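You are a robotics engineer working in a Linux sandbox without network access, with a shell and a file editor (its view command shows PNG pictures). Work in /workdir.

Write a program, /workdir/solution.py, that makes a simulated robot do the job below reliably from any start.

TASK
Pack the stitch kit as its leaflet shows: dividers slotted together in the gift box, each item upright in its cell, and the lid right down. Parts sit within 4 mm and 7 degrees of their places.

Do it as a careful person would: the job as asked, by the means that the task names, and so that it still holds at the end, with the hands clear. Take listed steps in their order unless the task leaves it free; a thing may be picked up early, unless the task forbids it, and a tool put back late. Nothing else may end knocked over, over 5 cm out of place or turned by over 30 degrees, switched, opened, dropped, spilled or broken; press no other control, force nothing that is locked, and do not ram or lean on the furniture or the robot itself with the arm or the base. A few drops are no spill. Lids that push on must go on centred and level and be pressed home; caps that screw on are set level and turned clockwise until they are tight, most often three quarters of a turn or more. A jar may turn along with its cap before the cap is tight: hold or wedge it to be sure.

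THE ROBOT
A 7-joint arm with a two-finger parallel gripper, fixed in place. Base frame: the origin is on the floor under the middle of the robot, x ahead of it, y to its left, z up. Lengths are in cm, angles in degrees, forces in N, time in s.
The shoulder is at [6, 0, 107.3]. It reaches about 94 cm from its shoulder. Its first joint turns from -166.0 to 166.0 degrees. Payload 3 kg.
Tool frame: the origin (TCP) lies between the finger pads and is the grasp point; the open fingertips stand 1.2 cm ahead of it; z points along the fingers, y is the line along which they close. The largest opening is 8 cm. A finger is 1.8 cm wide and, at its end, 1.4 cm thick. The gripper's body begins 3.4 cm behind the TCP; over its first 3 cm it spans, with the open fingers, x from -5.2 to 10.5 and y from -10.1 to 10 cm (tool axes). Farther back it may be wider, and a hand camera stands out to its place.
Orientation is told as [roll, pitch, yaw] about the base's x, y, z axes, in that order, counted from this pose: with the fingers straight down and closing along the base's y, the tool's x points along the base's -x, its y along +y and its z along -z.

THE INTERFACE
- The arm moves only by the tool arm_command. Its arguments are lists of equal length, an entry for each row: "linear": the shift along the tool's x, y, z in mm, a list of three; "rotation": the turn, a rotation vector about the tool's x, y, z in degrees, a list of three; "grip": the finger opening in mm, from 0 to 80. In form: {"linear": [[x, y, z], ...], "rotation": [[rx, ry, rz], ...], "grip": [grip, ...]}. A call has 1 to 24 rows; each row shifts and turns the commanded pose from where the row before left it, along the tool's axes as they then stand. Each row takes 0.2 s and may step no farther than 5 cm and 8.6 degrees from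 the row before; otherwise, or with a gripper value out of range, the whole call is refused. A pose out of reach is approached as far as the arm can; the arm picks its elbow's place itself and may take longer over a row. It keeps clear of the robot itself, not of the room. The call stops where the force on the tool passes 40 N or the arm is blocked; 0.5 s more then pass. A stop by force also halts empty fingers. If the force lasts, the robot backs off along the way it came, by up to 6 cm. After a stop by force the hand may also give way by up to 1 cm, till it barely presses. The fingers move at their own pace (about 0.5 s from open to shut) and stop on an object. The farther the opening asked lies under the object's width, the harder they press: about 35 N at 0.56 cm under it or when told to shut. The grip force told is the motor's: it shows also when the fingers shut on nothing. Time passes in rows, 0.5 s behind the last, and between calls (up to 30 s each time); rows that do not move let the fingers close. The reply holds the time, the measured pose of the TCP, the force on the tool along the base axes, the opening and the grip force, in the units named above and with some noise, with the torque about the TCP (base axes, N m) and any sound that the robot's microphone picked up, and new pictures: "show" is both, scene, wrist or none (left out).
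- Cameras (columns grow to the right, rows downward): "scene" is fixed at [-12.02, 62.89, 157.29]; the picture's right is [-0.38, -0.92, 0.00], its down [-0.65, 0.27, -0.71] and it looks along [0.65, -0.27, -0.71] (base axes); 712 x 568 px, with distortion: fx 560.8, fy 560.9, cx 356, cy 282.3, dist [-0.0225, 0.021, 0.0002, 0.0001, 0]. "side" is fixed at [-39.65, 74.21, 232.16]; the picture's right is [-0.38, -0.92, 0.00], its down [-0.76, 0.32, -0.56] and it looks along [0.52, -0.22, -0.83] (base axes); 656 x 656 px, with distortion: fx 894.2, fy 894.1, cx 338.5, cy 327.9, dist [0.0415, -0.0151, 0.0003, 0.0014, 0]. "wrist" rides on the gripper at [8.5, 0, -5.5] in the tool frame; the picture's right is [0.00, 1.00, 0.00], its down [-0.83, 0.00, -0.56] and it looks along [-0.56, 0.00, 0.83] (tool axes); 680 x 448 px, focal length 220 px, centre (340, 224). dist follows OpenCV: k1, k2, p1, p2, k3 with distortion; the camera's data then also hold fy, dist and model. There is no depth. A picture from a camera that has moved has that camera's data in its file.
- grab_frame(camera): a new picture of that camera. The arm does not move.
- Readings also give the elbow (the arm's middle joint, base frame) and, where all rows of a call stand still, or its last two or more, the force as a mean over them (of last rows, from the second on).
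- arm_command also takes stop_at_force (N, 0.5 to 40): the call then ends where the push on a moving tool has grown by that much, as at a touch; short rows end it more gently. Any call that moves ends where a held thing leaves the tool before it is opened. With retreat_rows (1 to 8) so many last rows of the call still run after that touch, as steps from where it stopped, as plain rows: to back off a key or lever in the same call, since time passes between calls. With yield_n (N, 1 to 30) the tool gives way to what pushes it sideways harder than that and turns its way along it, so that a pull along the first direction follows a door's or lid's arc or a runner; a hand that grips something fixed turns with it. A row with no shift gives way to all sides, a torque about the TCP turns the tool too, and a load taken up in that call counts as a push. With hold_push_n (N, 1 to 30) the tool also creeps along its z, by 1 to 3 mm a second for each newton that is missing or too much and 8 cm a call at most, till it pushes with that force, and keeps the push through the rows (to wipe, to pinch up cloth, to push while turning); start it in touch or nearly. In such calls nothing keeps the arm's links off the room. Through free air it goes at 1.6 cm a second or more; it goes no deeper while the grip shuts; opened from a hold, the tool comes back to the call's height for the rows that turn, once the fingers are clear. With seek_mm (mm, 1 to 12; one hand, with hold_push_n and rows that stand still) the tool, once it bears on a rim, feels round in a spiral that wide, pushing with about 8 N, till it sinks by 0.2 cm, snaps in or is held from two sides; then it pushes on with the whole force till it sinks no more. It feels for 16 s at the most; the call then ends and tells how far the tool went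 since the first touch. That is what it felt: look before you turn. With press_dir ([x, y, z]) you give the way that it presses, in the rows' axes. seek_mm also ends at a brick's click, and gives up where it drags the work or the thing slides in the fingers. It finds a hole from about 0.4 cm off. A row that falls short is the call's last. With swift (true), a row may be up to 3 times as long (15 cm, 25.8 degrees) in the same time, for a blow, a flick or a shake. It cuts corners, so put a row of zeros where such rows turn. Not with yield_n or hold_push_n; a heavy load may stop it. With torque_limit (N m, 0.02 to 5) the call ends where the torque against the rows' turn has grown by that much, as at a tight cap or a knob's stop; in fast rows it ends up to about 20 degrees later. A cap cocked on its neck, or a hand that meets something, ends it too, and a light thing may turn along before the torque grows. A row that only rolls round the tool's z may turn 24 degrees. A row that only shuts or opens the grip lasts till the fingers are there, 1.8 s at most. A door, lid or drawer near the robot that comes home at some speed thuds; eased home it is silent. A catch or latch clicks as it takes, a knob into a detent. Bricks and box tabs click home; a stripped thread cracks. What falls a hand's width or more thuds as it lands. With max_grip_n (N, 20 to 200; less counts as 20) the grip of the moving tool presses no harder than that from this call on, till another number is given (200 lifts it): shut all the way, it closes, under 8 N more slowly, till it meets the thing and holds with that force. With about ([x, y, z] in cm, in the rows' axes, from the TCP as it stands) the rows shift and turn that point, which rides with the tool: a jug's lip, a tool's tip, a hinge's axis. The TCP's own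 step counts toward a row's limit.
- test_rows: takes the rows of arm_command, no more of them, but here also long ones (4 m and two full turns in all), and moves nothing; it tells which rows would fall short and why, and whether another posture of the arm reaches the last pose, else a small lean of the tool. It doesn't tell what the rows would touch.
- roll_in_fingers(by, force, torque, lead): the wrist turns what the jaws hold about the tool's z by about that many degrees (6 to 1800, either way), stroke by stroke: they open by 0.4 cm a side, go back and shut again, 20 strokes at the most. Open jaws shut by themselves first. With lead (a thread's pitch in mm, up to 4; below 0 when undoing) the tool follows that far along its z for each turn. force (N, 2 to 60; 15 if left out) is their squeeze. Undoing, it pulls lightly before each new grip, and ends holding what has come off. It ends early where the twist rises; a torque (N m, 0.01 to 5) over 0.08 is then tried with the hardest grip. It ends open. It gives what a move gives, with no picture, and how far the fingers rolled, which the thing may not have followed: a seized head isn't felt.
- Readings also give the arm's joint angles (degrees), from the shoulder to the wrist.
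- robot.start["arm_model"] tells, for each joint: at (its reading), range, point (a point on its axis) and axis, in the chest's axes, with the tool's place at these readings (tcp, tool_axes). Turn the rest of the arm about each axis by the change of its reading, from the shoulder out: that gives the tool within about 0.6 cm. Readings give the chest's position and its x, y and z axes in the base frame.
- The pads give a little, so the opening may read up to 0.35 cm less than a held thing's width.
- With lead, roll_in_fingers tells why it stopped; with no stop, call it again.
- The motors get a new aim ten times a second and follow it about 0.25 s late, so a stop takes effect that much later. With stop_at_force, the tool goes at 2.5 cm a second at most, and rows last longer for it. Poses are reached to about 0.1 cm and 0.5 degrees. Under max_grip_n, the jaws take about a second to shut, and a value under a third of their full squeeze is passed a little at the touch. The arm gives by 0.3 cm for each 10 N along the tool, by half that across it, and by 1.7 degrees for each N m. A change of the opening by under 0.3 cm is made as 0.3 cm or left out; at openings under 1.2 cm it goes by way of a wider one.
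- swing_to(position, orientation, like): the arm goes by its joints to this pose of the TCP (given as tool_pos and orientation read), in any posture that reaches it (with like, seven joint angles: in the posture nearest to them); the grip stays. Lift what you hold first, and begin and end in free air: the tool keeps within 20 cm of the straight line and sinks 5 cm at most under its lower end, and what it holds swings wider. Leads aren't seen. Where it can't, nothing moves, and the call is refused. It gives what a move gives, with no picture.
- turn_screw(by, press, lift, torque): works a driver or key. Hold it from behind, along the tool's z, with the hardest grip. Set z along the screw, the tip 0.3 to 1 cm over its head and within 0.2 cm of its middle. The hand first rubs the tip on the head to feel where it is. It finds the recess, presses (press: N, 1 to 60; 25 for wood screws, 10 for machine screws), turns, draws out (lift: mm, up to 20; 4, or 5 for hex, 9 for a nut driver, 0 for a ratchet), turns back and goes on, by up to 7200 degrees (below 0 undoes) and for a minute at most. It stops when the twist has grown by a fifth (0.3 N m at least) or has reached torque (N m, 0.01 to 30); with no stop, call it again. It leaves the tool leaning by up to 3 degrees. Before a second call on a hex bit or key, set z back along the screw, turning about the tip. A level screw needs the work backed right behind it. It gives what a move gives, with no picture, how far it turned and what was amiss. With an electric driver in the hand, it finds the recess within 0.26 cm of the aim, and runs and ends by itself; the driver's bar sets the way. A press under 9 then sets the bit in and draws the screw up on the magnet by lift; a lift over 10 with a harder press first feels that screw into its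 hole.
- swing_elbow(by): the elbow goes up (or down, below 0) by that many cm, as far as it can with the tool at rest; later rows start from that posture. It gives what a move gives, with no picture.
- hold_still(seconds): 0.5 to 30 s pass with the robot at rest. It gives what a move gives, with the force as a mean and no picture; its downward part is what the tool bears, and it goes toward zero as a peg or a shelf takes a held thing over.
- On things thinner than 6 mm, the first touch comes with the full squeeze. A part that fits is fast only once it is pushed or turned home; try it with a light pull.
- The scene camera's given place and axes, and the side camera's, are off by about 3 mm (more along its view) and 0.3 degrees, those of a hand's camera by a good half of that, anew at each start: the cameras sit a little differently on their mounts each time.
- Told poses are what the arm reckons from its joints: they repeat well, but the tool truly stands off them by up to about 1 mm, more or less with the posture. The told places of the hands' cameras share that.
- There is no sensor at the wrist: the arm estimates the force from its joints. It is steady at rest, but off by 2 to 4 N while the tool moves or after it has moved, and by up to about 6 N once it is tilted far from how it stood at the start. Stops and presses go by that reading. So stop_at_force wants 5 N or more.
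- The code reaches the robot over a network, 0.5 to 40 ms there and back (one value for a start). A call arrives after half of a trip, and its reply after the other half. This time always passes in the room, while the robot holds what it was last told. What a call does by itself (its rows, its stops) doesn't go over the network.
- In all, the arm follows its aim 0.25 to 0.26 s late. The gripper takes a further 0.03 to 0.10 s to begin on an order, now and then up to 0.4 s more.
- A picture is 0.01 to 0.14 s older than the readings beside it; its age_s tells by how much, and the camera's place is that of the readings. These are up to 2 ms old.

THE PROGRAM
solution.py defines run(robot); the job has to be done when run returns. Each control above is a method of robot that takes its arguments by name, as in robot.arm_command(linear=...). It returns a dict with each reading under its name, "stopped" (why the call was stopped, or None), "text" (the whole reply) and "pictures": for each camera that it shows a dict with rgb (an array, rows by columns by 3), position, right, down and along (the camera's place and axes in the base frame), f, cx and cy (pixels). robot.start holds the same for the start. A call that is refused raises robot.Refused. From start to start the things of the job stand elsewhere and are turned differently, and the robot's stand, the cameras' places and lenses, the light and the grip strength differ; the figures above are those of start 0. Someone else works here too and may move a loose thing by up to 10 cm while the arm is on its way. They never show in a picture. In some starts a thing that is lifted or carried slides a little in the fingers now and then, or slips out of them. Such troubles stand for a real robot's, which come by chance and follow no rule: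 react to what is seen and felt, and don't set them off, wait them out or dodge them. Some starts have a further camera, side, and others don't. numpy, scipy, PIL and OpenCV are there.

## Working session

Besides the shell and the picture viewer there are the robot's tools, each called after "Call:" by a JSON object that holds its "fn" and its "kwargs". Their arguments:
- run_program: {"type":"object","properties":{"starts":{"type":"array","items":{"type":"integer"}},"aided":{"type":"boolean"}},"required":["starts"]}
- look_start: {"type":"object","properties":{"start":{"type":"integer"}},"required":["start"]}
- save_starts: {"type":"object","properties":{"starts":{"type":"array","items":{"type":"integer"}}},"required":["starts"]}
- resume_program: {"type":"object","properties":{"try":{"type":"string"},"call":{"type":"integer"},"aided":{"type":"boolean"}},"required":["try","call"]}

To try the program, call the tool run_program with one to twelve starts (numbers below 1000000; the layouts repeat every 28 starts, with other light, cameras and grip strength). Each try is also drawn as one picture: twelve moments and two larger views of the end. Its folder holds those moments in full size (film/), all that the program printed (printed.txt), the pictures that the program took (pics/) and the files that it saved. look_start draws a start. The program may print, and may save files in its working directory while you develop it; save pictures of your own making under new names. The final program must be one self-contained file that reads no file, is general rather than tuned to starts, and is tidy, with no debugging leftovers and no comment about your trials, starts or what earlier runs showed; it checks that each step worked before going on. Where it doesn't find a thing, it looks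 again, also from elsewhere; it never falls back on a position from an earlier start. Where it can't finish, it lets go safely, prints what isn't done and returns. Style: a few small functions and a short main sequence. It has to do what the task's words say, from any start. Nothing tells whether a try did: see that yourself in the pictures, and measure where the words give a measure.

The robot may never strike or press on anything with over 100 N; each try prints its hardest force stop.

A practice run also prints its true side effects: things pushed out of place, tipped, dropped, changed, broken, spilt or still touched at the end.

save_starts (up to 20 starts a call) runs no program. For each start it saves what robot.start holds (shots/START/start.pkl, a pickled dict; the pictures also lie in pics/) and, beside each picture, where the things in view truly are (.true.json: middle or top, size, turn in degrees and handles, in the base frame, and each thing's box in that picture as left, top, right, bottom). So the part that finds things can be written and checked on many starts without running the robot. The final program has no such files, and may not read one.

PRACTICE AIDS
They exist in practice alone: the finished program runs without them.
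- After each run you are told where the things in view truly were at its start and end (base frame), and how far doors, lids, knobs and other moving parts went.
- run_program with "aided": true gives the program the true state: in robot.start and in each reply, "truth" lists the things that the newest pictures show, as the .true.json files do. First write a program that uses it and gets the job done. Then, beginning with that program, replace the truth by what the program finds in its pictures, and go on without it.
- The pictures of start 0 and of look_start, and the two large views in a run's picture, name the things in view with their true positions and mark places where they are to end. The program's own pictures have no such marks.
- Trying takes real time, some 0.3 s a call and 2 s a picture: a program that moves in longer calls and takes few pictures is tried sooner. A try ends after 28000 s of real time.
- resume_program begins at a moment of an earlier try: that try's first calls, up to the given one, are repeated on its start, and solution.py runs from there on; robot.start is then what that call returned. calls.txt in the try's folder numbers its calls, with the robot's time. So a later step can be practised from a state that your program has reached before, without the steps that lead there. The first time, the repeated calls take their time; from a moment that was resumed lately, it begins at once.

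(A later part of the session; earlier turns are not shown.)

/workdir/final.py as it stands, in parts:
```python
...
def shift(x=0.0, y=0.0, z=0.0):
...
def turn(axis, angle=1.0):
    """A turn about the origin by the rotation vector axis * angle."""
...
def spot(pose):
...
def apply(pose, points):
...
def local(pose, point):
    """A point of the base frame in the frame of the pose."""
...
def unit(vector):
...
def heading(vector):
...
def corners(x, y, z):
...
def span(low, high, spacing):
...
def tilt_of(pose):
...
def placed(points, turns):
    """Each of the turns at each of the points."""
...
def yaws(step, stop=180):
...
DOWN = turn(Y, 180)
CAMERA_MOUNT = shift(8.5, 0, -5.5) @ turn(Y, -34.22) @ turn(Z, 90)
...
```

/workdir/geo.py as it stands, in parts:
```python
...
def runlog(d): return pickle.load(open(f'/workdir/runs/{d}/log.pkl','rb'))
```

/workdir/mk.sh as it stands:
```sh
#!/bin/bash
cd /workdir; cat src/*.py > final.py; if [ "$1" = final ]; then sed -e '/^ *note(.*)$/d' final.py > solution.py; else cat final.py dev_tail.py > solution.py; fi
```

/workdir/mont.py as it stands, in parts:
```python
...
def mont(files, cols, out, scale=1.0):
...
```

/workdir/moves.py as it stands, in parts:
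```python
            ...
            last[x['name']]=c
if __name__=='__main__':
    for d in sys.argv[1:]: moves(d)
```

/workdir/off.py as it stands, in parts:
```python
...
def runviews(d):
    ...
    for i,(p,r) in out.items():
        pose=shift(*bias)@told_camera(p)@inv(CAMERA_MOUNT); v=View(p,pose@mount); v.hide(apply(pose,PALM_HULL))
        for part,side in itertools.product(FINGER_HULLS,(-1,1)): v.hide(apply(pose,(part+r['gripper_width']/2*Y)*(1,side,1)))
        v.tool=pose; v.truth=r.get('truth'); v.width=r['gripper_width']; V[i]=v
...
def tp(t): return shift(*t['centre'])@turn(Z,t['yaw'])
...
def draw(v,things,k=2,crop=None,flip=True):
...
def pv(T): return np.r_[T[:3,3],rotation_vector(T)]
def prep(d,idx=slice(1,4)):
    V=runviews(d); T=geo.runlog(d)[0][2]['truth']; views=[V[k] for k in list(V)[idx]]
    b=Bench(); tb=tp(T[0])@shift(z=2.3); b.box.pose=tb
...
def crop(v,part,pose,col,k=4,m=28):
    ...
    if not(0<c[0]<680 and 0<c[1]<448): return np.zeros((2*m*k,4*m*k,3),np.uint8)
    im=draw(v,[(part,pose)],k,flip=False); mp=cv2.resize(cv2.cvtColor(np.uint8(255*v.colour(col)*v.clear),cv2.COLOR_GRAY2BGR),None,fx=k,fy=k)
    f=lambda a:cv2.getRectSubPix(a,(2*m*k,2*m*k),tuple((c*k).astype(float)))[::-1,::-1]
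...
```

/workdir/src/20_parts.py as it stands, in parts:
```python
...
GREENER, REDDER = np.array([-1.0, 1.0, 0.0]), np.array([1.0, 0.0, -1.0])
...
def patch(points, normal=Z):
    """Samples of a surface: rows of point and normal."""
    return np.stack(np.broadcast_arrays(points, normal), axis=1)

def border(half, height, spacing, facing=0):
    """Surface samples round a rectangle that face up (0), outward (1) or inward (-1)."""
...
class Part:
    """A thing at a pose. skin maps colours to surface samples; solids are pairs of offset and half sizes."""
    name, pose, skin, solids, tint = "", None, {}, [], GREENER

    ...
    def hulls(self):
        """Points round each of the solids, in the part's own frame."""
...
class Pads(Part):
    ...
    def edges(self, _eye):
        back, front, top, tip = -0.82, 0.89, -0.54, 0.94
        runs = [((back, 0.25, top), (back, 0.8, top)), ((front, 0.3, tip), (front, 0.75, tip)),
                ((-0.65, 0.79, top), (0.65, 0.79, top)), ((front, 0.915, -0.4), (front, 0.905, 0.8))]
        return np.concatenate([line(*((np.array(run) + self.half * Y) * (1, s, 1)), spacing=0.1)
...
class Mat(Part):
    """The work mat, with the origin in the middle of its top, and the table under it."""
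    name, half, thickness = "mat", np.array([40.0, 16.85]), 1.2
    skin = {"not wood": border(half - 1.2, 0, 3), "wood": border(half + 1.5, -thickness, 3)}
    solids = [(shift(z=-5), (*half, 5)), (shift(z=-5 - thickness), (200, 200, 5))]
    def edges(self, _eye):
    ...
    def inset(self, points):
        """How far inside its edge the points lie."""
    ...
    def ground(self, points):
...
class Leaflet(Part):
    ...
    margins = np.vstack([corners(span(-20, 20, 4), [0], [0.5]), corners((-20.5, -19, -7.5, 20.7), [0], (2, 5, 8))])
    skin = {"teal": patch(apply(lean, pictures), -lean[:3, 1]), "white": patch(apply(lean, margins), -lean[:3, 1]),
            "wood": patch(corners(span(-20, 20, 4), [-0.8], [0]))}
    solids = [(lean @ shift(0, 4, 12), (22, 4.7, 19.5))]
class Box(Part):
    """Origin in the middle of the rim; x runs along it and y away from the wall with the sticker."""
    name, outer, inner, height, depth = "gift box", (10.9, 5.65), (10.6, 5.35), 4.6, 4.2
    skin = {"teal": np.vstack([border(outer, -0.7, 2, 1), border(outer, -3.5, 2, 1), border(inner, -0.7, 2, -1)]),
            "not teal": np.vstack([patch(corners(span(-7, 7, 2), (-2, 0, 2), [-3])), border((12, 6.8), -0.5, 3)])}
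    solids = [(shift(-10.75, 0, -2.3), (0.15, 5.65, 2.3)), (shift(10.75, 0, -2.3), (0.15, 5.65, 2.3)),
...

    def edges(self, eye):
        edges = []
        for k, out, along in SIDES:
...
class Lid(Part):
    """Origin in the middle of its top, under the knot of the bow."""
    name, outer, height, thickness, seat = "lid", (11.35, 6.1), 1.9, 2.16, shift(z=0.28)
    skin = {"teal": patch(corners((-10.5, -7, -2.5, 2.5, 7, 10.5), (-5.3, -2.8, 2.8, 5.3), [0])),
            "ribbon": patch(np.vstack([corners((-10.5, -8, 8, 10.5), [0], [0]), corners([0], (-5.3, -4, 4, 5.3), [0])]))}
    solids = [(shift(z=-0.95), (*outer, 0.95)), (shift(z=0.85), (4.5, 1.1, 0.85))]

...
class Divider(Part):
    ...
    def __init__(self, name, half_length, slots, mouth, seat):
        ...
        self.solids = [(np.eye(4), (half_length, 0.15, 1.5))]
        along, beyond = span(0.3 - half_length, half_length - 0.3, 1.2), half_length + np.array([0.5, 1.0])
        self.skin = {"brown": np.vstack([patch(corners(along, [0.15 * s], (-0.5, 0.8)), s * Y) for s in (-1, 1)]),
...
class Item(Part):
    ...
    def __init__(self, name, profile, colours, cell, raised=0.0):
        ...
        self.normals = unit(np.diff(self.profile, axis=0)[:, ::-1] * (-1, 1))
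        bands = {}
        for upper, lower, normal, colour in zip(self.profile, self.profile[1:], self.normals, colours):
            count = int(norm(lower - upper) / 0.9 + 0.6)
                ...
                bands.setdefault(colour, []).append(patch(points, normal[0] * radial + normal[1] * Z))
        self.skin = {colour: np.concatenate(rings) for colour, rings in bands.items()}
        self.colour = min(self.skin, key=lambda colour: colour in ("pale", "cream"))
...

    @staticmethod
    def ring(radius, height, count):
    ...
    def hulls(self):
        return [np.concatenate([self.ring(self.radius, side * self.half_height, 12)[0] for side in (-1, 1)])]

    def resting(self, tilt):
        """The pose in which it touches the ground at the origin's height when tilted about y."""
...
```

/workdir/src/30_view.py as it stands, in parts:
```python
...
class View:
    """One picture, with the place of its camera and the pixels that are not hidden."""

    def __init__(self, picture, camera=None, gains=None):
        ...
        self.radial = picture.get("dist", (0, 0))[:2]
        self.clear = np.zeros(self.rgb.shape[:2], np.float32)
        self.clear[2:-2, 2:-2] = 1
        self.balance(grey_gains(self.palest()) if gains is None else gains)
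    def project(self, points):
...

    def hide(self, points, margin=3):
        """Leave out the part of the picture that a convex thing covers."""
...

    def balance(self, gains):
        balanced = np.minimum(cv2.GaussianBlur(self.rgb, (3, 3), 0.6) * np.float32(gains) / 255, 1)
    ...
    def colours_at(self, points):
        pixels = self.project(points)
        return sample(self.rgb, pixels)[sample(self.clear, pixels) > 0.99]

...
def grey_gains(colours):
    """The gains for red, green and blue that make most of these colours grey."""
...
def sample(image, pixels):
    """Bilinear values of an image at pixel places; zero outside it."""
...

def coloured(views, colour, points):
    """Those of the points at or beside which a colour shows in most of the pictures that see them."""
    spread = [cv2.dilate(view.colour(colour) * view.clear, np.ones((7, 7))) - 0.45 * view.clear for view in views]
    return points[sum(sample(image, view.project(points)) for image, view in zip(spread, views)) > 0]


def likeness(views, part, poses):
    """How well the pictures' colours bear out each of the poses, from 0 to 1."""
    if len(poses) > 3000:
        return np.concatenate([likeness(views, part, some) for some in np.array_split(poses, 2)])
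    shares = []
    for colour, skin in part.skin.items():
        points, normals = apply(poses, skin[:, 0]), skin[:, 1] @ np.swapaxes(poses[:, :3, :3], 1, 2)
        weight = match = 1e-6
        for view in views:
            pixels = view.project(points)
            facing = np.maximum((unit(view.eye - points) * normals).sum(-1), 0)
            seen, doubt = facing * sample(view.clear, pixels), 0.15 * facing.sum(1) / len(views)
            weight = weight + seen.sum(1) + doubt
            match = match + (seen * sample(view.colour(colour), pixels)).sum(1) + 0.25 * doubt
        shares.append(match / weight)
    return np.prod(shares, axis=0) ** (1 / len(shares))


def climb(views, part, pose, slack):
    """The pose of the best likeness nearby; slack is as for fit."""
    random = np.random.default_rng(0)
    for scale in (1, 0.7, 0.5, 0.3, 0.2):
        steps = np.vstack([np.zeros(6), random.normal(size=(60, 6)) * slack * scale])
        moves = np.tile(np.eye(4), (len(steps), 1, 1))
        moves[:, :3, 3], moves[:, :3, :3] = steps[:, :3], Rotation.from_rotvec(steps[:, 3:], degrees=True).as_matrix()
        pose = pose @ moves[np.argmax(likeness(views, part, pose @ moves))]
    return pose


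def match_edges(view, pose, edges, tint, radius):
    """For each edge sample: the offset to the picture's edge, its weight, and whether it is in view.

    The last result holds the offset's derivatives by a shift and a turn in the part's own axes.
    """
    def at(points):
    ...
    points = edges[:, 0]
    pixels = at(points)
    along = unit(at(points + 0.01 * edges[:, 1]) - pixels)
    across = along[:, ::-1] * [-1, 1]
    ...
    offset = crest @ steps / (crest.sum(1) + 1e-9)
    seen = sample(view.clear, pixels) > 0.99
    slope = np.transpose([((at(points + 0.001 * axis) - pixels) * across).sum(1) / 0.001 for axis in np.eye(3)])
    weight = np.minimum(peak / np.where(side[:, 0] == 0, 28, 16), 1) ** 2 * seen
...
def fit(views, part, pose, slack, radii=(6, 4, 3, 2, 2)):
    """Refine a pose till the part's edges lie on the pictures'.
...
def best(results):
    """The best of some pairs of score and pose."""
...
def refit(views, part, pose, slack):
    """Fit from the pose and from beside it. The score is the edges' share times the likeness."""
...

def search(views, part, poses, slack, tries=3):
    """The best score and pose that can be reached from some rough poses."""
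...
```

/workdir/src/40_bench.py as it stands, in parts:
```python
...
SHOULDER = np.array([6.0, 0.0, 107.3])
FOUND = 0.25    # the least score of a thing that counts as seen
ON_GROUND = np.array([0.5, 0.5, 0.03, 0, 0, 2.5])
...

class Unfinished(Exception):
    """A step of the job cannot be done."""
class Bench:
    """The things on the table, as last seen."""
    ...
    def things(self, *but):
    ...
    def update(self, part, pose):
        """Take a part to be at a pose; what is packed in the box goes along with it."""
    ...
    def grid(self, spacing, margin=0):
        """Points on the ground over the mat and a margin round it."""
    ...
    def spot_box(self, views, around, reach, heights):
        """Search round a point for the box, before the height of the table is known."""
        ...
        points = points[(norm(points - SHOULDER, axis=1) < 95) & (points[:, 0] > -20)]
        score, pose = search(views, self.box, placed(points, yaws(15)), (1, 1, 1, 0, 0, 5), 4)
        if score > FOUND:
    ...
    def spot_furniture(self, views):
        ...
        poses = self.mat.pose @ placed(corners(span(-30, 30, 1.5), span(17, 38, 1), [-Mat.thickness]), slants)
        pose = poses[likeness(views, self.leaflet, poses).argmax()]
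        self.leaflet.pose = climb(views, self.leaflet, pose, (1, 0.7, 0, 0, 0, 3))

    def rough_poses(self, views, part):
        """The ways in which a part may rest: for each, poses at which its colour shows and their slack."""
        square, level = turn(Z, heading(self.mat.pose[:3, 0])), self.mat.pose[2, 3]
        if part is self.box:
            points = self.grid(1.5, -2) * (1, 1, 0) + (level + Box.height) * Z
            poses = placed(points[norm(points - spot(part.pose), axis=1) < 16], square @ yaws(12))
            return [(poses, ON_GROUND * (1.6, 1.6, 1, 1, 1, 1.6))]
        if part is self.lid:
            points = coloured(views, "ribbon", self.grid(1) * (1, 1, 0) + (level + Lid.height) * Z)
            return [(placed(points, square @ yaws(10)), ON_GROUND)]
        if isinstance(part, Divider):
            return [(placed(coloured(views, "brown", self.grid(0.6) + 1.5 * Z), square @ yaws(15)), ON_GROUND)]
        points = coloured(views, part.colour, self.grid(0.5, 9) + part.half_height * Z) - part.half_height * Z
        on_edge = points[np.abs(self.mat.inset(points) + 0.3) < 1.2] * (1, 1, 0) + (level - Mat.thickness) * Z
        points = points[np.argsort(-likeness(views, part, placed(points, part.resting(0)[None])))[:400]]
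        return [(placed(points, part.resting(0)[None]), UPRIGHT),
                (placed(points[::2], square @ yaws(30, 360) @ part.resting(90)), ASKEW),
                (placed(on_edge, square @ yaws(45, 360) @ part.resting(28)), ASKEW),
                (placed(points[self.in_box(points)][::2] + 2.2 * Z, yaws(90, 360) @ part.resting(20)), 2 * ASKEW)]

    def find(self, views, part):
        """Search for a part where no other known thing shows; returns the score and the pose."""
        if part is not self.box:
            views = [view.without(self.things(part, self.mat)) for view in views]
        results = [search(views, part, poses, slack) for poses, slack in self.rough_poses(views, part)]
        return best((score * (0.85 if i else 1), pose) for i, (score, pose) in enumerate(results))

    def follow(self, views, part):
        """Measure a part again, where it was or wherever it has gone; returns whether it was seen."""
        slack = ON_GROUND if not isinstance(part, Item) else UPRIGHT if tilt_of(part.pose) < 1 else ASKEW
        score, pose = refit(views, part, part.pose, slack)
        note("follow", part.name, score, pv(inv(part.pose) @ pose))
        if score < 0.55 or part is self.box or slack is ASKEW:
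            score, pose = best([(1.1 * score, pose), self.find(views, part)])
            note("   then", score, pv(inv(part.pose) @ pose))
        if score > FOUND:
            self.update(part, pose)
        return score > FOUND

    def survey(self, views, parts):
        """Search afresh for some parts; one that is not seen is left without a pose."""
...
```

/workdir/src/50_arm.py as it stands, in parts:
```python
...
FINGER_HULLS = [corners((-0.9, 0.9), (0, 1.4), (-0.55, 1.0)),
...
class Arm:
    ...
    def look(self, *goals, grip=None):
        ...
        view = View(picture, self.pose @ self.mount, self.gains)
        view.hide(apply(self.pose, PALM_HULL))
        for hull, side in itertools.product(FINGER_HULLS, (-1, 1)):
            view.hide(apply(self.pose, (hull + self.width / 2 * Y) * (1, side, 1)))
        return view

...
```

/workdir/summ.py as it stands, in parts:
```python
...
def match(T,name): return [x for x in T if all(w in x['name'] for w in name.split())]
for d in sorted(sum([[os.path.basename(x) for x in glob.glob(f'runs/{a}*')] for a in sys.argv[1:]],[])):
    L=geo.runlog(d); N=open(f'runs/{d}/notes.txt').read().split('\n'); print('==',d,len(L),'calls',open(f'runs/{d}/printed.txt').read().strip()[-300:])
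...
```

```bash
cd /workdir; mkdir -p old/src2; cp src/* old/src2/; python3 - <<'E'
def sub(f,a,b,n=1):
    s=open(f).read(); assert a in s,(f,a); open(f,'w').write(s.replace(a,b,n))
def between(f,a,b,new):
    s=open(f).read(); i=s.index(a); j=s.index(b,i) if b else len(s); open(f,'w').write(s[:i]+new+s[j:])
p='src/20_parts.py'
sub(p,'''skin maps colours to surface samples; solids are pairs of offset and half sizes."""
    name, pose, skin, solids, tint = "", None, {}, [], GREENER''','''skin holds pairs of colour and surface samples, solids pairs of offset and half sizes."""
    name, pose, colour, skin, solids, tint = "", None, "", [], [], GREENER''')
sub(p,'back, front, top, tip = -0.82, 0.89, -0.54, 0.94','back, front, top, tip = -0.82, 0.89, -0.65, 0.83')
sub(p,'((front, 0.915, -0.4), (front, 0.905, 0.8))','((front, 0.915, -0.5), (front, 0.905, 0.7))')
sub(p,'skin = {"not wood": border(half - 1.2, 0, 3), "wood": border(half + 1.5, -thickness, 3)}','skin = [("not wood", border(half - 1.2, 0, 3)), ("wood", border(half + 1.5, -thickness, 3))]')
sub(p,'''    skin = {"teal": patch(apply(lean, pictures), -lean[:3, 1]), "white": patch(apply(lean, margins), -lean[:3, 1]),
            "wood": patch(corners(span(-20, 20, 4), [-0.8], [0]))}''','''    skin = [("teal", patch(apply(lean, pictures), -lean[:3, 1])), ("white", patch(apply(lean, margins), -lean[:3, 1])),
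            ("wood", patch(corners(span(-20, 20, 4), [-0.8], [0])))]''')
sub(p,'''    skin = {"teal": np.vstack([border(outer, -0.7, 2, 1), border(outer, -3.5, 2, 1), border(inner, -0.7, 2, -1)]),
            "not teal": np.vstack([patch(corners(span(-7, 7, 2), (-2, 0, 2), [-3])), border((12, 6.8), -0.5, 3)])}''','''    skin = [("teal", np.vstack([border(outer, -0.7, 2, 1), border(outer, -3.5, 2, 1), border(inner, -0.7, 2, -1)])),
            ("not teal", np.vstack([patch(corners(span(-7, 7, 2), (-2, 0, 2), [-3])), border((12, 6.8), -0.5, 3)]))]''')
between(p,'    skin = {"teal": patch(corners((-10.5, -7','    solids = [(shift(z=-0.95)','''    skin = [("teal", patch(corners((-10.5, -7, -2.5, 2.5, 7, 10.5), (-5.3, -2.8, 2.8, 5.3), [0]))),
            ("ribbon", patch(corners((-10.5, -9, -7.5, 7.5, 9, 10.5), [0], [0]))),
            ("ribbon", patch(corners([0], (-5.3, -4.5, -3.7, 3.7, 4.5, 5.3), [0])))]
''')
between(p,'        along, beyond = span(0.3','    def edges(self, eye):\n        starts','''        self.skin = []
        for end in (-1, 1):
            along, beyond = end * span(0.5, half_length - 0.3, 0.8), end * (half_length + np.array([0.5, 0.8, 1.1]))
            faces = [patch(corners(along, [0.15 * side], (-0.5, 0.8)), side * Y) for side in (-1, 1)]
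            self.skin += [("brown", np.vstack(faces)), ("not brown", patch(corners(beyond, [0], (0.5, 1.4)), 0 * Z))]

''')
between(p,'        self.skin = {colour: np.concatenate(rings)','    @staticmethod','''        self.skin = [(colour, np.concatenate(rings)) for colour, rings in bands.items()]
        self.colour = min(bands, key=lambda colour: colour in ("pale", "cream"))
        if self.colour == "steel":    # it mirrors its surroundings, so it shows by its rim alone
            rim, middle = (patch(self.ring(radius, self.half_height, 16)[0]) for radius in (self.radius, 0.8))
            self.skin += [("edge", rim), ("not edge", middle), ("not yellow", middle)]

''')
sub(p,'''    """Samples of a surface: rows of point and normal."""''','''    """Samples of a surface: rows of point and normal. One without a normal shows from all sides."""''')
p='src/30_view.py'
sub(p,'''    """One picture, with the place of its camera and the pixels that are not hidden."""''','''    """One picture with the place of its camera. free tells for each pixel how far the sight is unobstructed."""''')
sub(p,'''        self.clear = np.zeros(self.rgb.shape[:2], np.float32)
        self.clear[2:-2, 2:-2] = 1''','''        self.free = np.zeros(self.rgb.shape[:2], np.float32)
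        self.free[2:-2, 2:-2] = 300''')
between(p,'    def hide(self','    def balance','''    def shows(self, points):
        """The pixels of some points, and whether the points are in plain sight."""
        pixels = self.project(points)
        return pixels, sample(self.free, pixels) > norm(points - self.eye, axis=-1) + 0.1

    def covered(self, points, margin):
        """The rows and columns of the pixels that a convex thing covers."""
        mask, points = np.zeros(self.free.shape, np.uint8), points[local(self.camera, points)[:, 2] > 0.1]
        if len(points):
            hull = cv2.convexHull(np.clip(self.project(points), -5000, 5000).round().astype(np.int32))
            cv2.polylines(cv2.fillConvexPoly(mask, hull, 1), [hull], True, 1, 2 * margin)
        return np.nonzero(mask)

    def without(self, parts):
        """The same picture, with what lies on or behind some parts left out."""
        view = copy.copy(self)
        view.free = self.free.copy()
        for part in parts:
            for (offset, half), hull in zip(part.solids, part.hulls()):
                rows, columns = self.covered(apply(part.pose, hull), 1)
                camera, half = inv(part.pose @ offset) @ self.camera, np.array([half[0], *half][-3:])
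                rays = np.insert((np.column_stack([columns, rows]) - self.centre) / self.focal, 2, 1, axis=1)
                rays = unit(rays @ camera[:3, :3].T) + 1e-9
                entry = ((-half * np.sign(rays) - spot(camera)) / rays).max(1)
                farthest = norm(apply(part.pose, hull) - self.eye, axis=1).max()
                view.free[rows, columns] = np.minimum(view.free[rows, columns], np.minimum(entry, farthest))
        return view

''')
sub(p,'''        pixels = self.project(points)
        return sample(self.rgb, pixels)[sample(self.clear, pixels) > 0.99]''','''        pixels, seen = self.shows(points)
        return sample(self.rgb, pixels)[seen]''')
between(p,'def coloured(','def match_edges','''def coloured(views, colour, points):
    """Those of the points at or beside which a colour shows in most of the pictures that see them."""
    votes = 0
    for view in views:
        pixels, seen = view.shows(points)
        votes = votes + seen * (sample(cv2.dilate(view.colour(colour), np.ones((7, 7))), pixels) - 0.45)
    return points[votes > 0]


def likeness(views, part, poses):
    """How well the pictures' colours bear out each of the poses, from 0 to 1."""
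    if len(poses) > 2000:
        return np.concatenate([likeness(views, part, some) for some in np.array_split(poses, 2)])
    shares = []
    for colour, skin in part.skin:
        points, normals = apply(poses, skin[:, 0]), skin[:, 1] @ np.swapaxes(poses[:, :3, :3], 1, 2)
        weight, match = 0.2, 0.14
        for view in views:
            pixels, seen = view.shows(points)
            facing = np.maximum((unit(view.eye - points) * normals).sum(-1) - 0.1, 0) + (norm(skin[:, 1], axis=1) == 0)
            doubt = 0.15 * facing.sum(1) / len(views)
            weight = weight + (facing * seen).sum(1) + doubt
            match = match + (facing * seen * sample(view.colour(colour), pixels)).sum(1) + 0.25 * doubt
        shares.append(match / weight)
    return np.prod(shares, axis=0) ** (1 / len(shares))


def climb(views, part, poses, slack):
    """For each of the poses, that of the best likeness nearby; slack is as for fit."""
    random = np.random.default_rng(0)
    for scale in (1, 0.7, 0.5, 0.3, 0.2):
        steps = np.vstack([np.zeros(6), random.normal(size=(40, 6)) * slack * scale])
        moves = np.tile(np.eye(4), (len(steps), 1, 1))
        moves[:, :3, 3], moves[:, :3, :3] = steps[:, :3], Rotation.from_rotvec(steps[:, 3:], degrees=True).as_matrix()
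        scores = likeness(views, part, (poses[:, None] @ moves).reshape(-1, 4, 4)).reshape(len(poses), len(moves))
        poses = poses @ moves[scores.argmax(1)]
    return poses


def likeliest(views, part, poses, count):
    """The few poses that have the best likeness and are not all alike."""
    scores, chosen = likeness(views, part, poses), []
    while len(chosen) < count and scores.max(initial=0) > 0.3:
        chosen.append(scores.argmax())
        difference = np.abs(poses - poses[chosen[-1]])
        scores[(spot(difference).max(1) < 1) & (difference[:, :3, 2].max(1) < 0.6)] = 0
    return poses[chosen]


''')
sub(p,'''    seen = sample(view.clear, pixels) > 0.99
''','')
sub(p,'''    pixels = at(points)
''','''    pixels, seen = view.shows(apply(pose, points))
''')
between(p,'def search(',None,'''def search(views, part, poses, slack):
    """The best score and pose that can be reached from some rough poses."""
    climbed = climb(views, part, likeliest(views, part, poses, 10), slack)
    return best(refit(views, part, pose, slack) for pose in likeliest(views, part, climbed, 3))
''')
p='src/50_arm.py'
sub(p,'''        view.hide(apply(self.pose, PALM_HULL))
        for hull, side in itertools.product(FINGER_HULLS, (-1, 1)):
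            view.hide(apply(self.pose, (hull + self.width / 2 * Y) * (1, side, 1)))
''','''        fingers = [(hull + self.width / 2 * Y) * (1, side, 1) for hull in FINGER_HULLS for side in (-1, 1)]
        for hull in [PALM_HULL, *fingers]:
            view.free[view.covered(apply(self.pose, hull), 4)] = 0
''')
p='src/40_bench.py'
between(p,'FOUND = 0.25','class Unfinished','''FOUND, SURE = 0.27, 0.5    # the scores from which a thing counts as seen, and as surely seen
# how far a pose may be off, along and about a part's own axes
ON_GROUND = np.array([0.5, 0.5, 0.02, 0, 0, 2.5])
UPRIGHT = np.array([0.4, 0.4, 0.02, 0, 0, 0])
LYING = np.array([0.05, 0.4, 0.4, 12, 0, 0])
FLAT = np.array([0.4, 0.03, 0.4, 0, 4, 0])
ASKEW = np.array([0.4, 0.4, 0.4, 8, 8, 4])


''')
sub(p,'(1, 1, 1, 0, 0, 5), 4)','(1, 1, 1, 0, 0, 5))')
sub(p,'''        pose = poses[likeness(views, self.leaflet, poses).argmax()]
        self.leaflet.pose = climb(views, self.leaflet, pose, (1, 0.7, 0, 0, 0, 3))''','''        poses = poses[[likeness(views, self.leaflet, poses).argmax()]]
        self.leaflet.pose = climb(views, self.leaflet, poses, (1, 0.7, 0, 0, 0, 3))[0]''')
between(p,'    def rough_poses(',None,'''    def rough_poses(self, views, part):
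        """The ways in which a part may rest, the commonest first: poses at which its colour shows, and their slack."""
        square, level = turn(Z, heading(self.mat.pose[:3, 0])), self.mat.pose[2, 3]

        def showing(colour, points, height, turns):
            return placed(coloured(views, colour, points + height * Z), square @ turns)

        if part is self.box:
            points = self.grid(1.5, -2) * (1, 1, 0) + (level + Box.height) * Z
            yield placed(points[norm(points - spot(part.pose), axis=1) < 16], square @ yaws(12)), 1.6 * ON_GROUND
        elif part is self.lid:
            for height, slack in ((0, ON_GROUND), (2, ASKEW), (4, ASKEW)):
                yield showing("ribbon", self.grid(1, 4) * (1, 1, 0), level + Lid.height + height, yaws(10)), slack
        elif isinstance(part, Divider):
            flat = yaws(15, 360) @ turn(X, 90)
            yield showing("brown", self.grid(0.5), 1.5, yaws(15)), ON_GROUND
            yield showing("brown", self.grid(1, 6), 0.15, flat), FLAT
            yield showing("brown", self.grid(1, 6), 1, flat), ASKEW
            yield showing("brown", self.grid(1, 6) * (1, 1, 0), level + 4, flat), ASKEW
        else:
            points = coloured(views, part.colour, self.grid(0.5, 9) + part.half_height * Z) - part.half_height * Z
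            yield placed(points, part.resting(0)[None]), UPRIGHT
            points = points[np.argsort(-likeness(views, part, placed(points, part.resting(0)[None])))[:600]]
            yield placed(points[::2], square @ yaws(30, 360) @ part.resting(part.lying)), LYING
            on_edge = points[np.abs(self.mat.inset(points) + 0.3) < 1.2] * (1, 1, 0) + (level - Mat.thickness) * Z
            yield placed(on_edge, square @ yaws(45, 360) @ part.resting(28)), ASKEW
            in_box = self.grid(0.8)[self.in_box(self.grid(0.8))]
            for height, tilt in ((2.8, 30), (4.4, 10), (4.4, 90)):
                yield showing(part.colour, in_box, height, yaws(45, 360) @ turn(Y, tilt)), ASKEW

    def find(self, views, part):
        """Search for a part in all the ways in which it may rest; returns the score and the pose."""
        found = (0.0, None)
        for poses, slack in self.rough_poses(views, part):
            score, pose = search(views, part, poses, slack)
            found = best([found, (score * (0.85 if slack is ASKEW else 1), pose)])
            if found[0] > 0.7:
                break
        return found

    def slack(self, part):
        """In which ways a part's pose can be off, as it rests."""
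        sunk = apply(part.pose, part.hulls()[0])[:, 2].min() - self.ground(spot(part.pose)[None])[0, 2]
        if part is self.box or abs(sunk) < 0.25 and tilt_of(part.pose) < 0.5:
            return UPRIGHT if isinstance(part, Item) else ON_GROUND
        if abs(sunk) < 0.25 and abs(tilt_of(part.pose) - part.lying) < 0.5:
            return LYING if isinstance(part, Item) else FLAT
        return ASKEW

    def apart(self, views, part):
        """The pictures without the other things."""
        others = [] if part is self.box else self.things(part, self.mat)
        return [view.without(others) for view in views]

    def follow(self, views, part):
        """Measure a part again, where it was or wherever it has gone; returns whether it was seen."""
        views = self.apart(views, part)
        score, pose = refit(views, part, part.pose, self.slack(part))
        note("follow", part.name, score, pv(inv(part.pose) @ pose))
        if score < SURE or part is self.box or tilt_of(pose) > 0.5:
            score, pose = best([(1.1 * score, pose), self.find(views, part)])
            note("   then", score, pv(inv(part.pose) @ pose))
        if score > FOUND:
            self.update(part, pose)
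        return score > FOUND

    def survey(self, views, parts):
        """Search for those of some parts that are not where they were; one that is not seen has no pose."""
        for part in parts:
            if part.pose is not None:
                score, pose = refit(self.apart(views, part), part, part.pose, self.slack(part))
                part.pose = pose if score > SURE else None
        for least in (SURE, FOUND):
            for part in sorted(parts, key=lambda part: part.colour == "steel"):
                score, pose = self.find(self.apart(views, part), part) if part.pose is None else (0, None)
                if score > least:
                    note("found", part.name, score, local(self.box.pose, spot(pose)), tilt_of(pose))
                    part.pose = pose
''')
p='src/20_parts.py'
sub(p,'''name, pose, colour, skin, solids, tint = "", None, "", [], [], GREENER''','''name, pose, colour, skin, solids, tint, lying = "", None, "", [], [], GREENER, 90''')
sub(p,'''        return [np.concatenate([self.ring(self.radius, side * self.half_height, 12)[0] for side in (-1, 1)])]''','''        return [np.concatenate([self.ring(radius, height, 12)[0] for radius, height in self.profile[1:-1]])]''')
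sub(p,'''        bands = {}
''','''        self.lying = 90 + np.degrees(np.arcsin(self.normals[-2, 1])) * (name == "thimble")
        bands = {}
''')
E
python3 - <<'E'
import re
s=open('/workdir/off.py').read()
s=s.replace("""v=View(p,pose@mount); v.hide(apply(pose,PALM_HULL))
        for part,side in itertools.product(FINGER_HULLS,(-1,1)): v.hide(apply(pose,(part+r['gripper_width']/2*Y)*(1,side,1)))""","""v=View(p,pose@mount)
        for hull in [PALM_HULL]+[(h+r['gripper_width']/2*Y)*(1,sd,1) for h in FINGER_HULLS for sd in (-1,1)]: v.free[v.covered(apply(pose,hull),4)]=0""").replace("v.colour(col)*v.clear","v.colour(col)*(v.free>0)")
s=s.replace("def prep(d,idx=slice(1,4)):\n","def prep(d,idx=None):\n    idx=idx or (slice(1,4) if d[:3]=='006' else slice(2,7))\n")
open('/workdir/off.py','w').write(s)
E
cat > t8.py <<'E'
from off import *
import time,sys,multiprocessing as mp
def one(d):
    scores={}
    def note(*a):
        if a[0]=='found': scores.setdefault(a[1],[]).append(a[2])
    S.note=note
    V=runviews(d); T=geo.runlog(d)[0][2]['truth']; views=[V[k] for k in list(V)[slice(1,4) if d[:3]=='006' else slice(2,7)]]
    t0=time.time(); b=Bench(); tb=tp(T[0])@shift(z=2.3)
    b.spot_box(views,spot(tb)+.7,5,(-3,0,3))
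    ring=apply(b.box.pose, corners((-22, -19, -16, 16), span(-12, 10, 2), [-Box.height]))
    g=grey_gains(np.concatenate([v.colours_at(ring) for v in views]))
    for v in views: v.balance(g)
    b.spot_furniture(views)
    b.survey(views,[b.lid,*b.dividers,*b.items])
    o=f"{d} {time.time()-t0:.0f}s box {pv(inv(tb)@b.box.pose)[[0,1,2,5]]} mat {pv(inv(tb)@b.mat.pose)[[0,1,5]]} "
    out=[]
    for p in [b.lid,*b.dividers,*b.items]:
        t=[x for x in T if all(w in x['name'] for w in p.name.split())]
        if p.pose is None: out.append(f"{p.name} MISSING"); continue
        s=scores[p.name].pop(0); t=min(t,key=lambda x:norm(spot(p.pose)-x['centre'])) if t else None
        e=norm(spot(p.pose)-t['centre']) if t else 0; ti=tilt_of(p.pose)
        if s<.55 or e>.35 or ti>1 or (t and t['tilt']>3): out.append(f"{p.name.split()[0]} {s:.2f} e{e:.1f}"+(f" t{ti:.0f}/{t['tilt'] if t else ''}" if ti>1 or (t and t['tilt']>3) else ''))
    return o+'; '.join(out), draw(views[0],[(p,p.pose) for p in [b.mat,b.box,b.lid,*b.dividers,*b.items] if p.pose is not None],1)
if __name__=='__main__':
    import glob,os
    ds=sorted(sum([[os.path.basename(x) for x in glob.glob(f'runs/{a}*')] for a in sys.argv[1:]],[]))
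    with mp.Pool(2) as P: R=P.map(one,ds,1)
    for o,_ in R: print(o)
    mont([r[1] for r in R],2,'v/a.png')
E
./mk.sh; export OMP_NUM_THREADS=1 OPENBLAS_NUM_THREADS=1; time python3 t8.py 006_ 009_ 010_
```

```text
006_start1 37s box [ 0.14 -0.03  0.12  0.03] mat [ 0.14 -1.68 -0.05] long 0.46 e0.1; tape 0.68 e0.2 t29/26; thimble 0.49 e0.1
006_start18 43s box [ 0.09  0.02  0.18 -0.03] mat [ 0.08 -1.57 -0.04] long 0.42 e0.2; red 0.50 e0.3 t90/90; white 0.68 e0.0 t28/
006_start26 54s box [0.03 0.01 0.1  0.09] mat [-0.9  -1.59 -0.02] long 0.44 e0.1; short 0.43 e0.2; short divider MISSING; short divider MISSING; blue 0.73 e0.1 t90/90; bead 0.61 e0.1 t90/90
006_start27 53s box [-0.11 -0.04  0.06  0.11] mat [-0.13 -1.65  0.14] long 0.46 e0.2; short 0.48 e0.1; red 0.40 e0.4 t90/90; pin 0.42 e0.2 t19/28; thimble 0.48 e0.7 t94/0; black 0.52 e0.2; white 0.68 e0.0 t26/
006_start5 31s box [-0.05  0.06  0.24  0.11] mat [-0.21 -1.45  0.04] thimble 0.63 e0.2 t94/96
006_start8 33s box [ 0.14  0.13 -0.01 -0.01] mat [ 0.15 -1.51 -0.06] short 0.53 e0.2; purple 0.69 e0.3 t90/90; bead 0.58 e0.2 t90/90
009_start2 68s box [-0.09  0.07 -0.    0.06] mat [-0.19 -2.07  0.76] long 0.45 e0.1; short 0.53 e0.1; short 0.52 e0.1
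009_start3 59s box [-0.04 -0.06 -0.04 -0.06] mat [-0.05 -1.69 -0.03] 
010_start4 48s box [ 0.12 -0.02 -0.02  0.05] mat [ 0.11 -1.62 -0.08] green 0.34 e1.0 t90/0; red 0.66 e0.4 t90/90; white 0.33 e0.0
010_start5 51s box [-0.05  0.06  0.03  0.02] mat [-0.06 -1.59  0.12] thimble 0.54 e0.1 t95/96
010_start7 57s box [ 0.03  0.05 -0.04 -0.02] mat [-0.02 -1.59  0.08] long 0.50 e0.1; short 0.50 e0.0; short 0.48 e0.1; tape 0.63 e0.0 t28/26; white 0.66 e0.0 t27/
010_start8 52s box [ 0.12  0.09  0.03 -0.  ] mat [ 0.17 -1.5  -0.02] purple 0.71 e0.2 t90/90; bead 0.76 e0.4 t90/90
real	5m17.545s
user	9m49.889s
sys	0m4.343s
```

```bash
cd /workdir; export OMP_NUM_THREADS=1; cat > t9.py <<'E'
from off import *
import sys
S.note=lambda *a:None
d=sys.argv[1]; V,T,views,b=prep(d); b.spot_furniture(views); print(pv(inv(b.box.pose)@b.leaflet.pose)); ims=[]
for nm in sys.argv[2:]:
    p=[x for x in b.items if x.name.startswith(nm)][0]
    t=[x for x in T if all(w in x['name'] for w in p.name.split())]
    vs=b.apart(views,p)
    for poses,slack in b.rough_poses(vs,p):
        s,P=search(vs,p,poses,slack); print(nm,len(poses),round(s,2),P is not None and (local(b.box.pose,spot(P)),round(tilt_of(P))))
    if t:
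        P=tp(t[0]); print('truth',local(b.box.pose,spot(P)),likeness(vs,p,P[None]),fit(vs,p,P,UPRIGHT)[0])
        ims+=[crop(v,p,P,p.colour,3) for v in vs[:4]]
mont(ims,4,'v/a.png')
E
python3 t9.py 010_start4 green white
```

```text
[ 2.21 22.89 -5.8   0.   -0.    7.02]
green 57 0.31 (array([-17.75,  12.12,  -2.72]), 0)
green 348 0.34 (array([-17.2 ,  11.52,  -3.19]), 90)
green 0 0.0 False
green 0 0.0 False
green 0 0.0 False
green 0 0.0 False
truth [-17.96  11.6   -2.7 ] [0.62] 0.653464823130063
white 154 0.33 (array([  3.  , -19.85,  -4.92]), 0)
white 924 0.31 (array([-35.31,   5.55,  -3.01]), 90)
white 192 0.79 (array([  2.81, -19.25,  -3.92]), 29)
white 0 0.0 False
white 0 0.0 False
white 0 0.0 False
```

View /workdir/v/a.png

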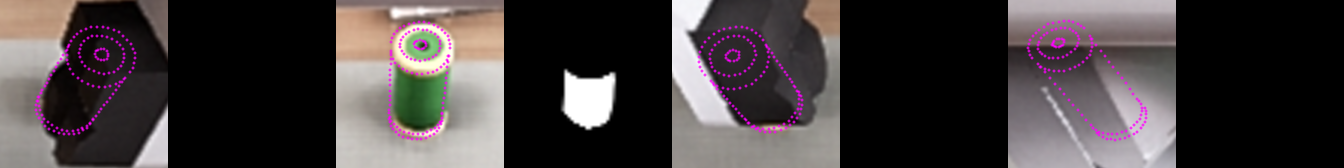

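```bash
cd /workdir; export OMP_NUM_THREADS=1; cat > cov.py <<'E'
from off import *
pic=dict(rgb=np.full((448,680,3),128,np.uint8),f=220,cx=340,cy=224)
def mk(op):
    v=View(pic,CAMERA_MOUNT.copy(),np.ones(3))
    for hull in [PALM_HULL]+[(h+op/2*Y)*(1,sd,1) for h in FINGER_HULLS for sd in (-1,1)]: v.free[v.covered(hull,4)]=0
    return v
G=corners(span(-46,40,2),span(-21,20,2),[-3.2]); G=G[(G[:,0]<15)|((G[:,1]<14)&(G[:,1]>-17))]
B=Box(); B.pose=np.eye(4); G=G[~(np.abs(G[:,:2])<(12.5,7.2)).all(1)]; G=G[~((np.abs(G[:,0])<12)&(G[:,1]>13))]
def vis(v0,u,vv,lean,h=23):
    v=copy.copy(v0); v.camera=shift(u,vv,h)@turn(Z,90)@turn(Y,lean)@DOWN@shift(*-spot(CAMERA_MOUNT))@CAMERA_MOUNT; v.eye=spot(v.camera); v=v.without([B])
    s=np.mean([v.shows(G+d)[1] for d in corners((-1.4,1.4),(-1.4,1.4),(-1,2))],0)**2
    return s*np.clip(2.2-norm(G-v.eye,axis=1)/30,0,1)
for op in (8,0):
    v0=mk(op)
    cur=sum(vis(v0,u,v-3,20) for u,v in SURVEY); print(op,'current',np.percentile(cur,[0,2,10,50]))
    C=[(u,v,l) for u in range(-38,33,5) for v in (-22,-17,-12,-7,-3) for l in (0,10,20)]; M=np.array([vis(v0,*c) for c in C])
    for n in (5,6):
        rs=np.random.default_rng(0); bestc=None
        for t in range(15):
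            s=list(rs.integers(len(C),size=n))
            for it in range(4*n):
                k=it%n; rest=M[s].sum(0)-M[s[k]]; c=np.exp(-2.5*(rest+M)).sum(1); s[k]=c.argmin()
            if bestc is None or c.min()<bestc[0]: bestc=(c.min(),sorted(C[i] for i in s),np.percentile(M[s].sum(0),[0,2,10,50]))
        print(op,n,bestc)
E
python3 cov.py; python3 -c "
import cProfile,pstats,t8
cProfile.run('t8.one(\"009_start3\")','/tmp/p'); pstats.Stats('/tmp/p').sort_stats('cumtime').print_stats(22)" | grep -v '^$' | cut -c1-130 | tail -20
```

```text
8 current [0.17 0.32 0.98 2.3 ]
8 5 (np.float64(2.7204566083517716), [(-38, -7, 20), (-18, -7, 20), (-8, -7, 20), (7, -7, 20), (17, -12, 0)], array([1.03, 1.44, 1.83, 2.82]))
8 6 (np.float64(0.9234924329940057), [(-38, -7, 20), (-33, -17, 10), (-13, -7, 20), (2, -7, 20), (12, -12, 10), (17, -12, 0)], array([1.61, 1.88, 2.26, 3.1 ]))
0 current [0.41 0.67 1.02 2.4 ]
0 5 (np.float64(2.17756822152257), [(-18, -17, 10), (-18, -7, 20), (-3, -7, 20), (12, -7, 20), (12, -3, 20)], array([1.36, 1.59, 1.87, 2.85]))
0 6 (np.float64(0.7576422959266358), [(-23, -17, 10), (-18, -7, 20), (-13, -7, 20), (2, -7, 20), (12, -7, 20), (12, -3, 20)], array([1.61, 1.94, 2.31, 3.32]))
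        1    0.004    0.004   70.387   70.387 /workdir/t8.py:3(one)
        1    0.001    0.001   59.769   59.769 /workdir/solution.py:705(survey)
       17    0.001    0.000   57.587    3.387 /workdir/solution.py:669(find)
       54    0.001    0.000   57.252    1.060 /workdir/solution.py:557(search)
  234/106    0.000    0.000   35.418    0.334 /workdir/solution.py:545(best)
164833/677    0.044    0.000   35.418    0.052 {built-in method builtins.max}
      182    0.002    0.000   35.417    0.195 /workdir/solution.py:560(<genexpr>)
      128    0.012    0.000   35.415    0.277 /workdir/solution.py:550(refit)
      592    0.557    0.001   33.981    0.057 /workdir/solution.py:525(fit)
 1272/974    2.497    0.002   25.055    0.026 /workdir/solution.py:456(likeness)
    14692    3.797    0.000   16.531    0.001 /workdir/solution.py:496(match_edges)
      108    0.075    0.001   15.417    0.143 /workdir/solution.py:486(likeliest)
   497134   13.156    0.000   13.156    0.000 {method 'reduce' of 'numpy.ufunc' objects}
    32962    1.228    0.000   12.563    0.000 /workdir/solution.py:371(shows)
    95308    0.925    0.000   11.916    0.000 /workdir/solution.py:440(sample)
     6755    1.316    0.000   10.253    0.002 /workdir/solution.py:237(edges)
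   163928    1.847    0.000    9.877    0.000 /workdir/solution.py:104(line)
    97298    9.171    0.000    9.171    0.000 {remap}
        1    0.050    0.050    7.899    7.899 /workdir/off.py:6(runviews)
```

```bash
cd /workdir; export OMP_NUM_THREADS=1; cat > t11.py <<'E'
from off import *
S.note=lambda *a:None
V,T,views,b=prep('009_start2'); true=b.mat.pose.copy(); b.spot_furniture(views); print(pv(inv(true)@b.mat.pose), refit(views,b.mat,b.mat.pose,(1,1,0,0,0,1.5))[0], fit(views,b.mat,true,(.2,.2,0,0,0,.3))[0],likeness(views,b.mat,np.array([true,b.mat.pose])))
mont([draw(v,[(b.mat,true)],1) for v in (views[0],views[1])],2,'v/a.png')
E
python3 t11.py
```

```text
[-0.19 -0.47  0.    0.    0.    0.76] 0.4479286623195895 0.5218057914612994 [0.86 0.86]
```

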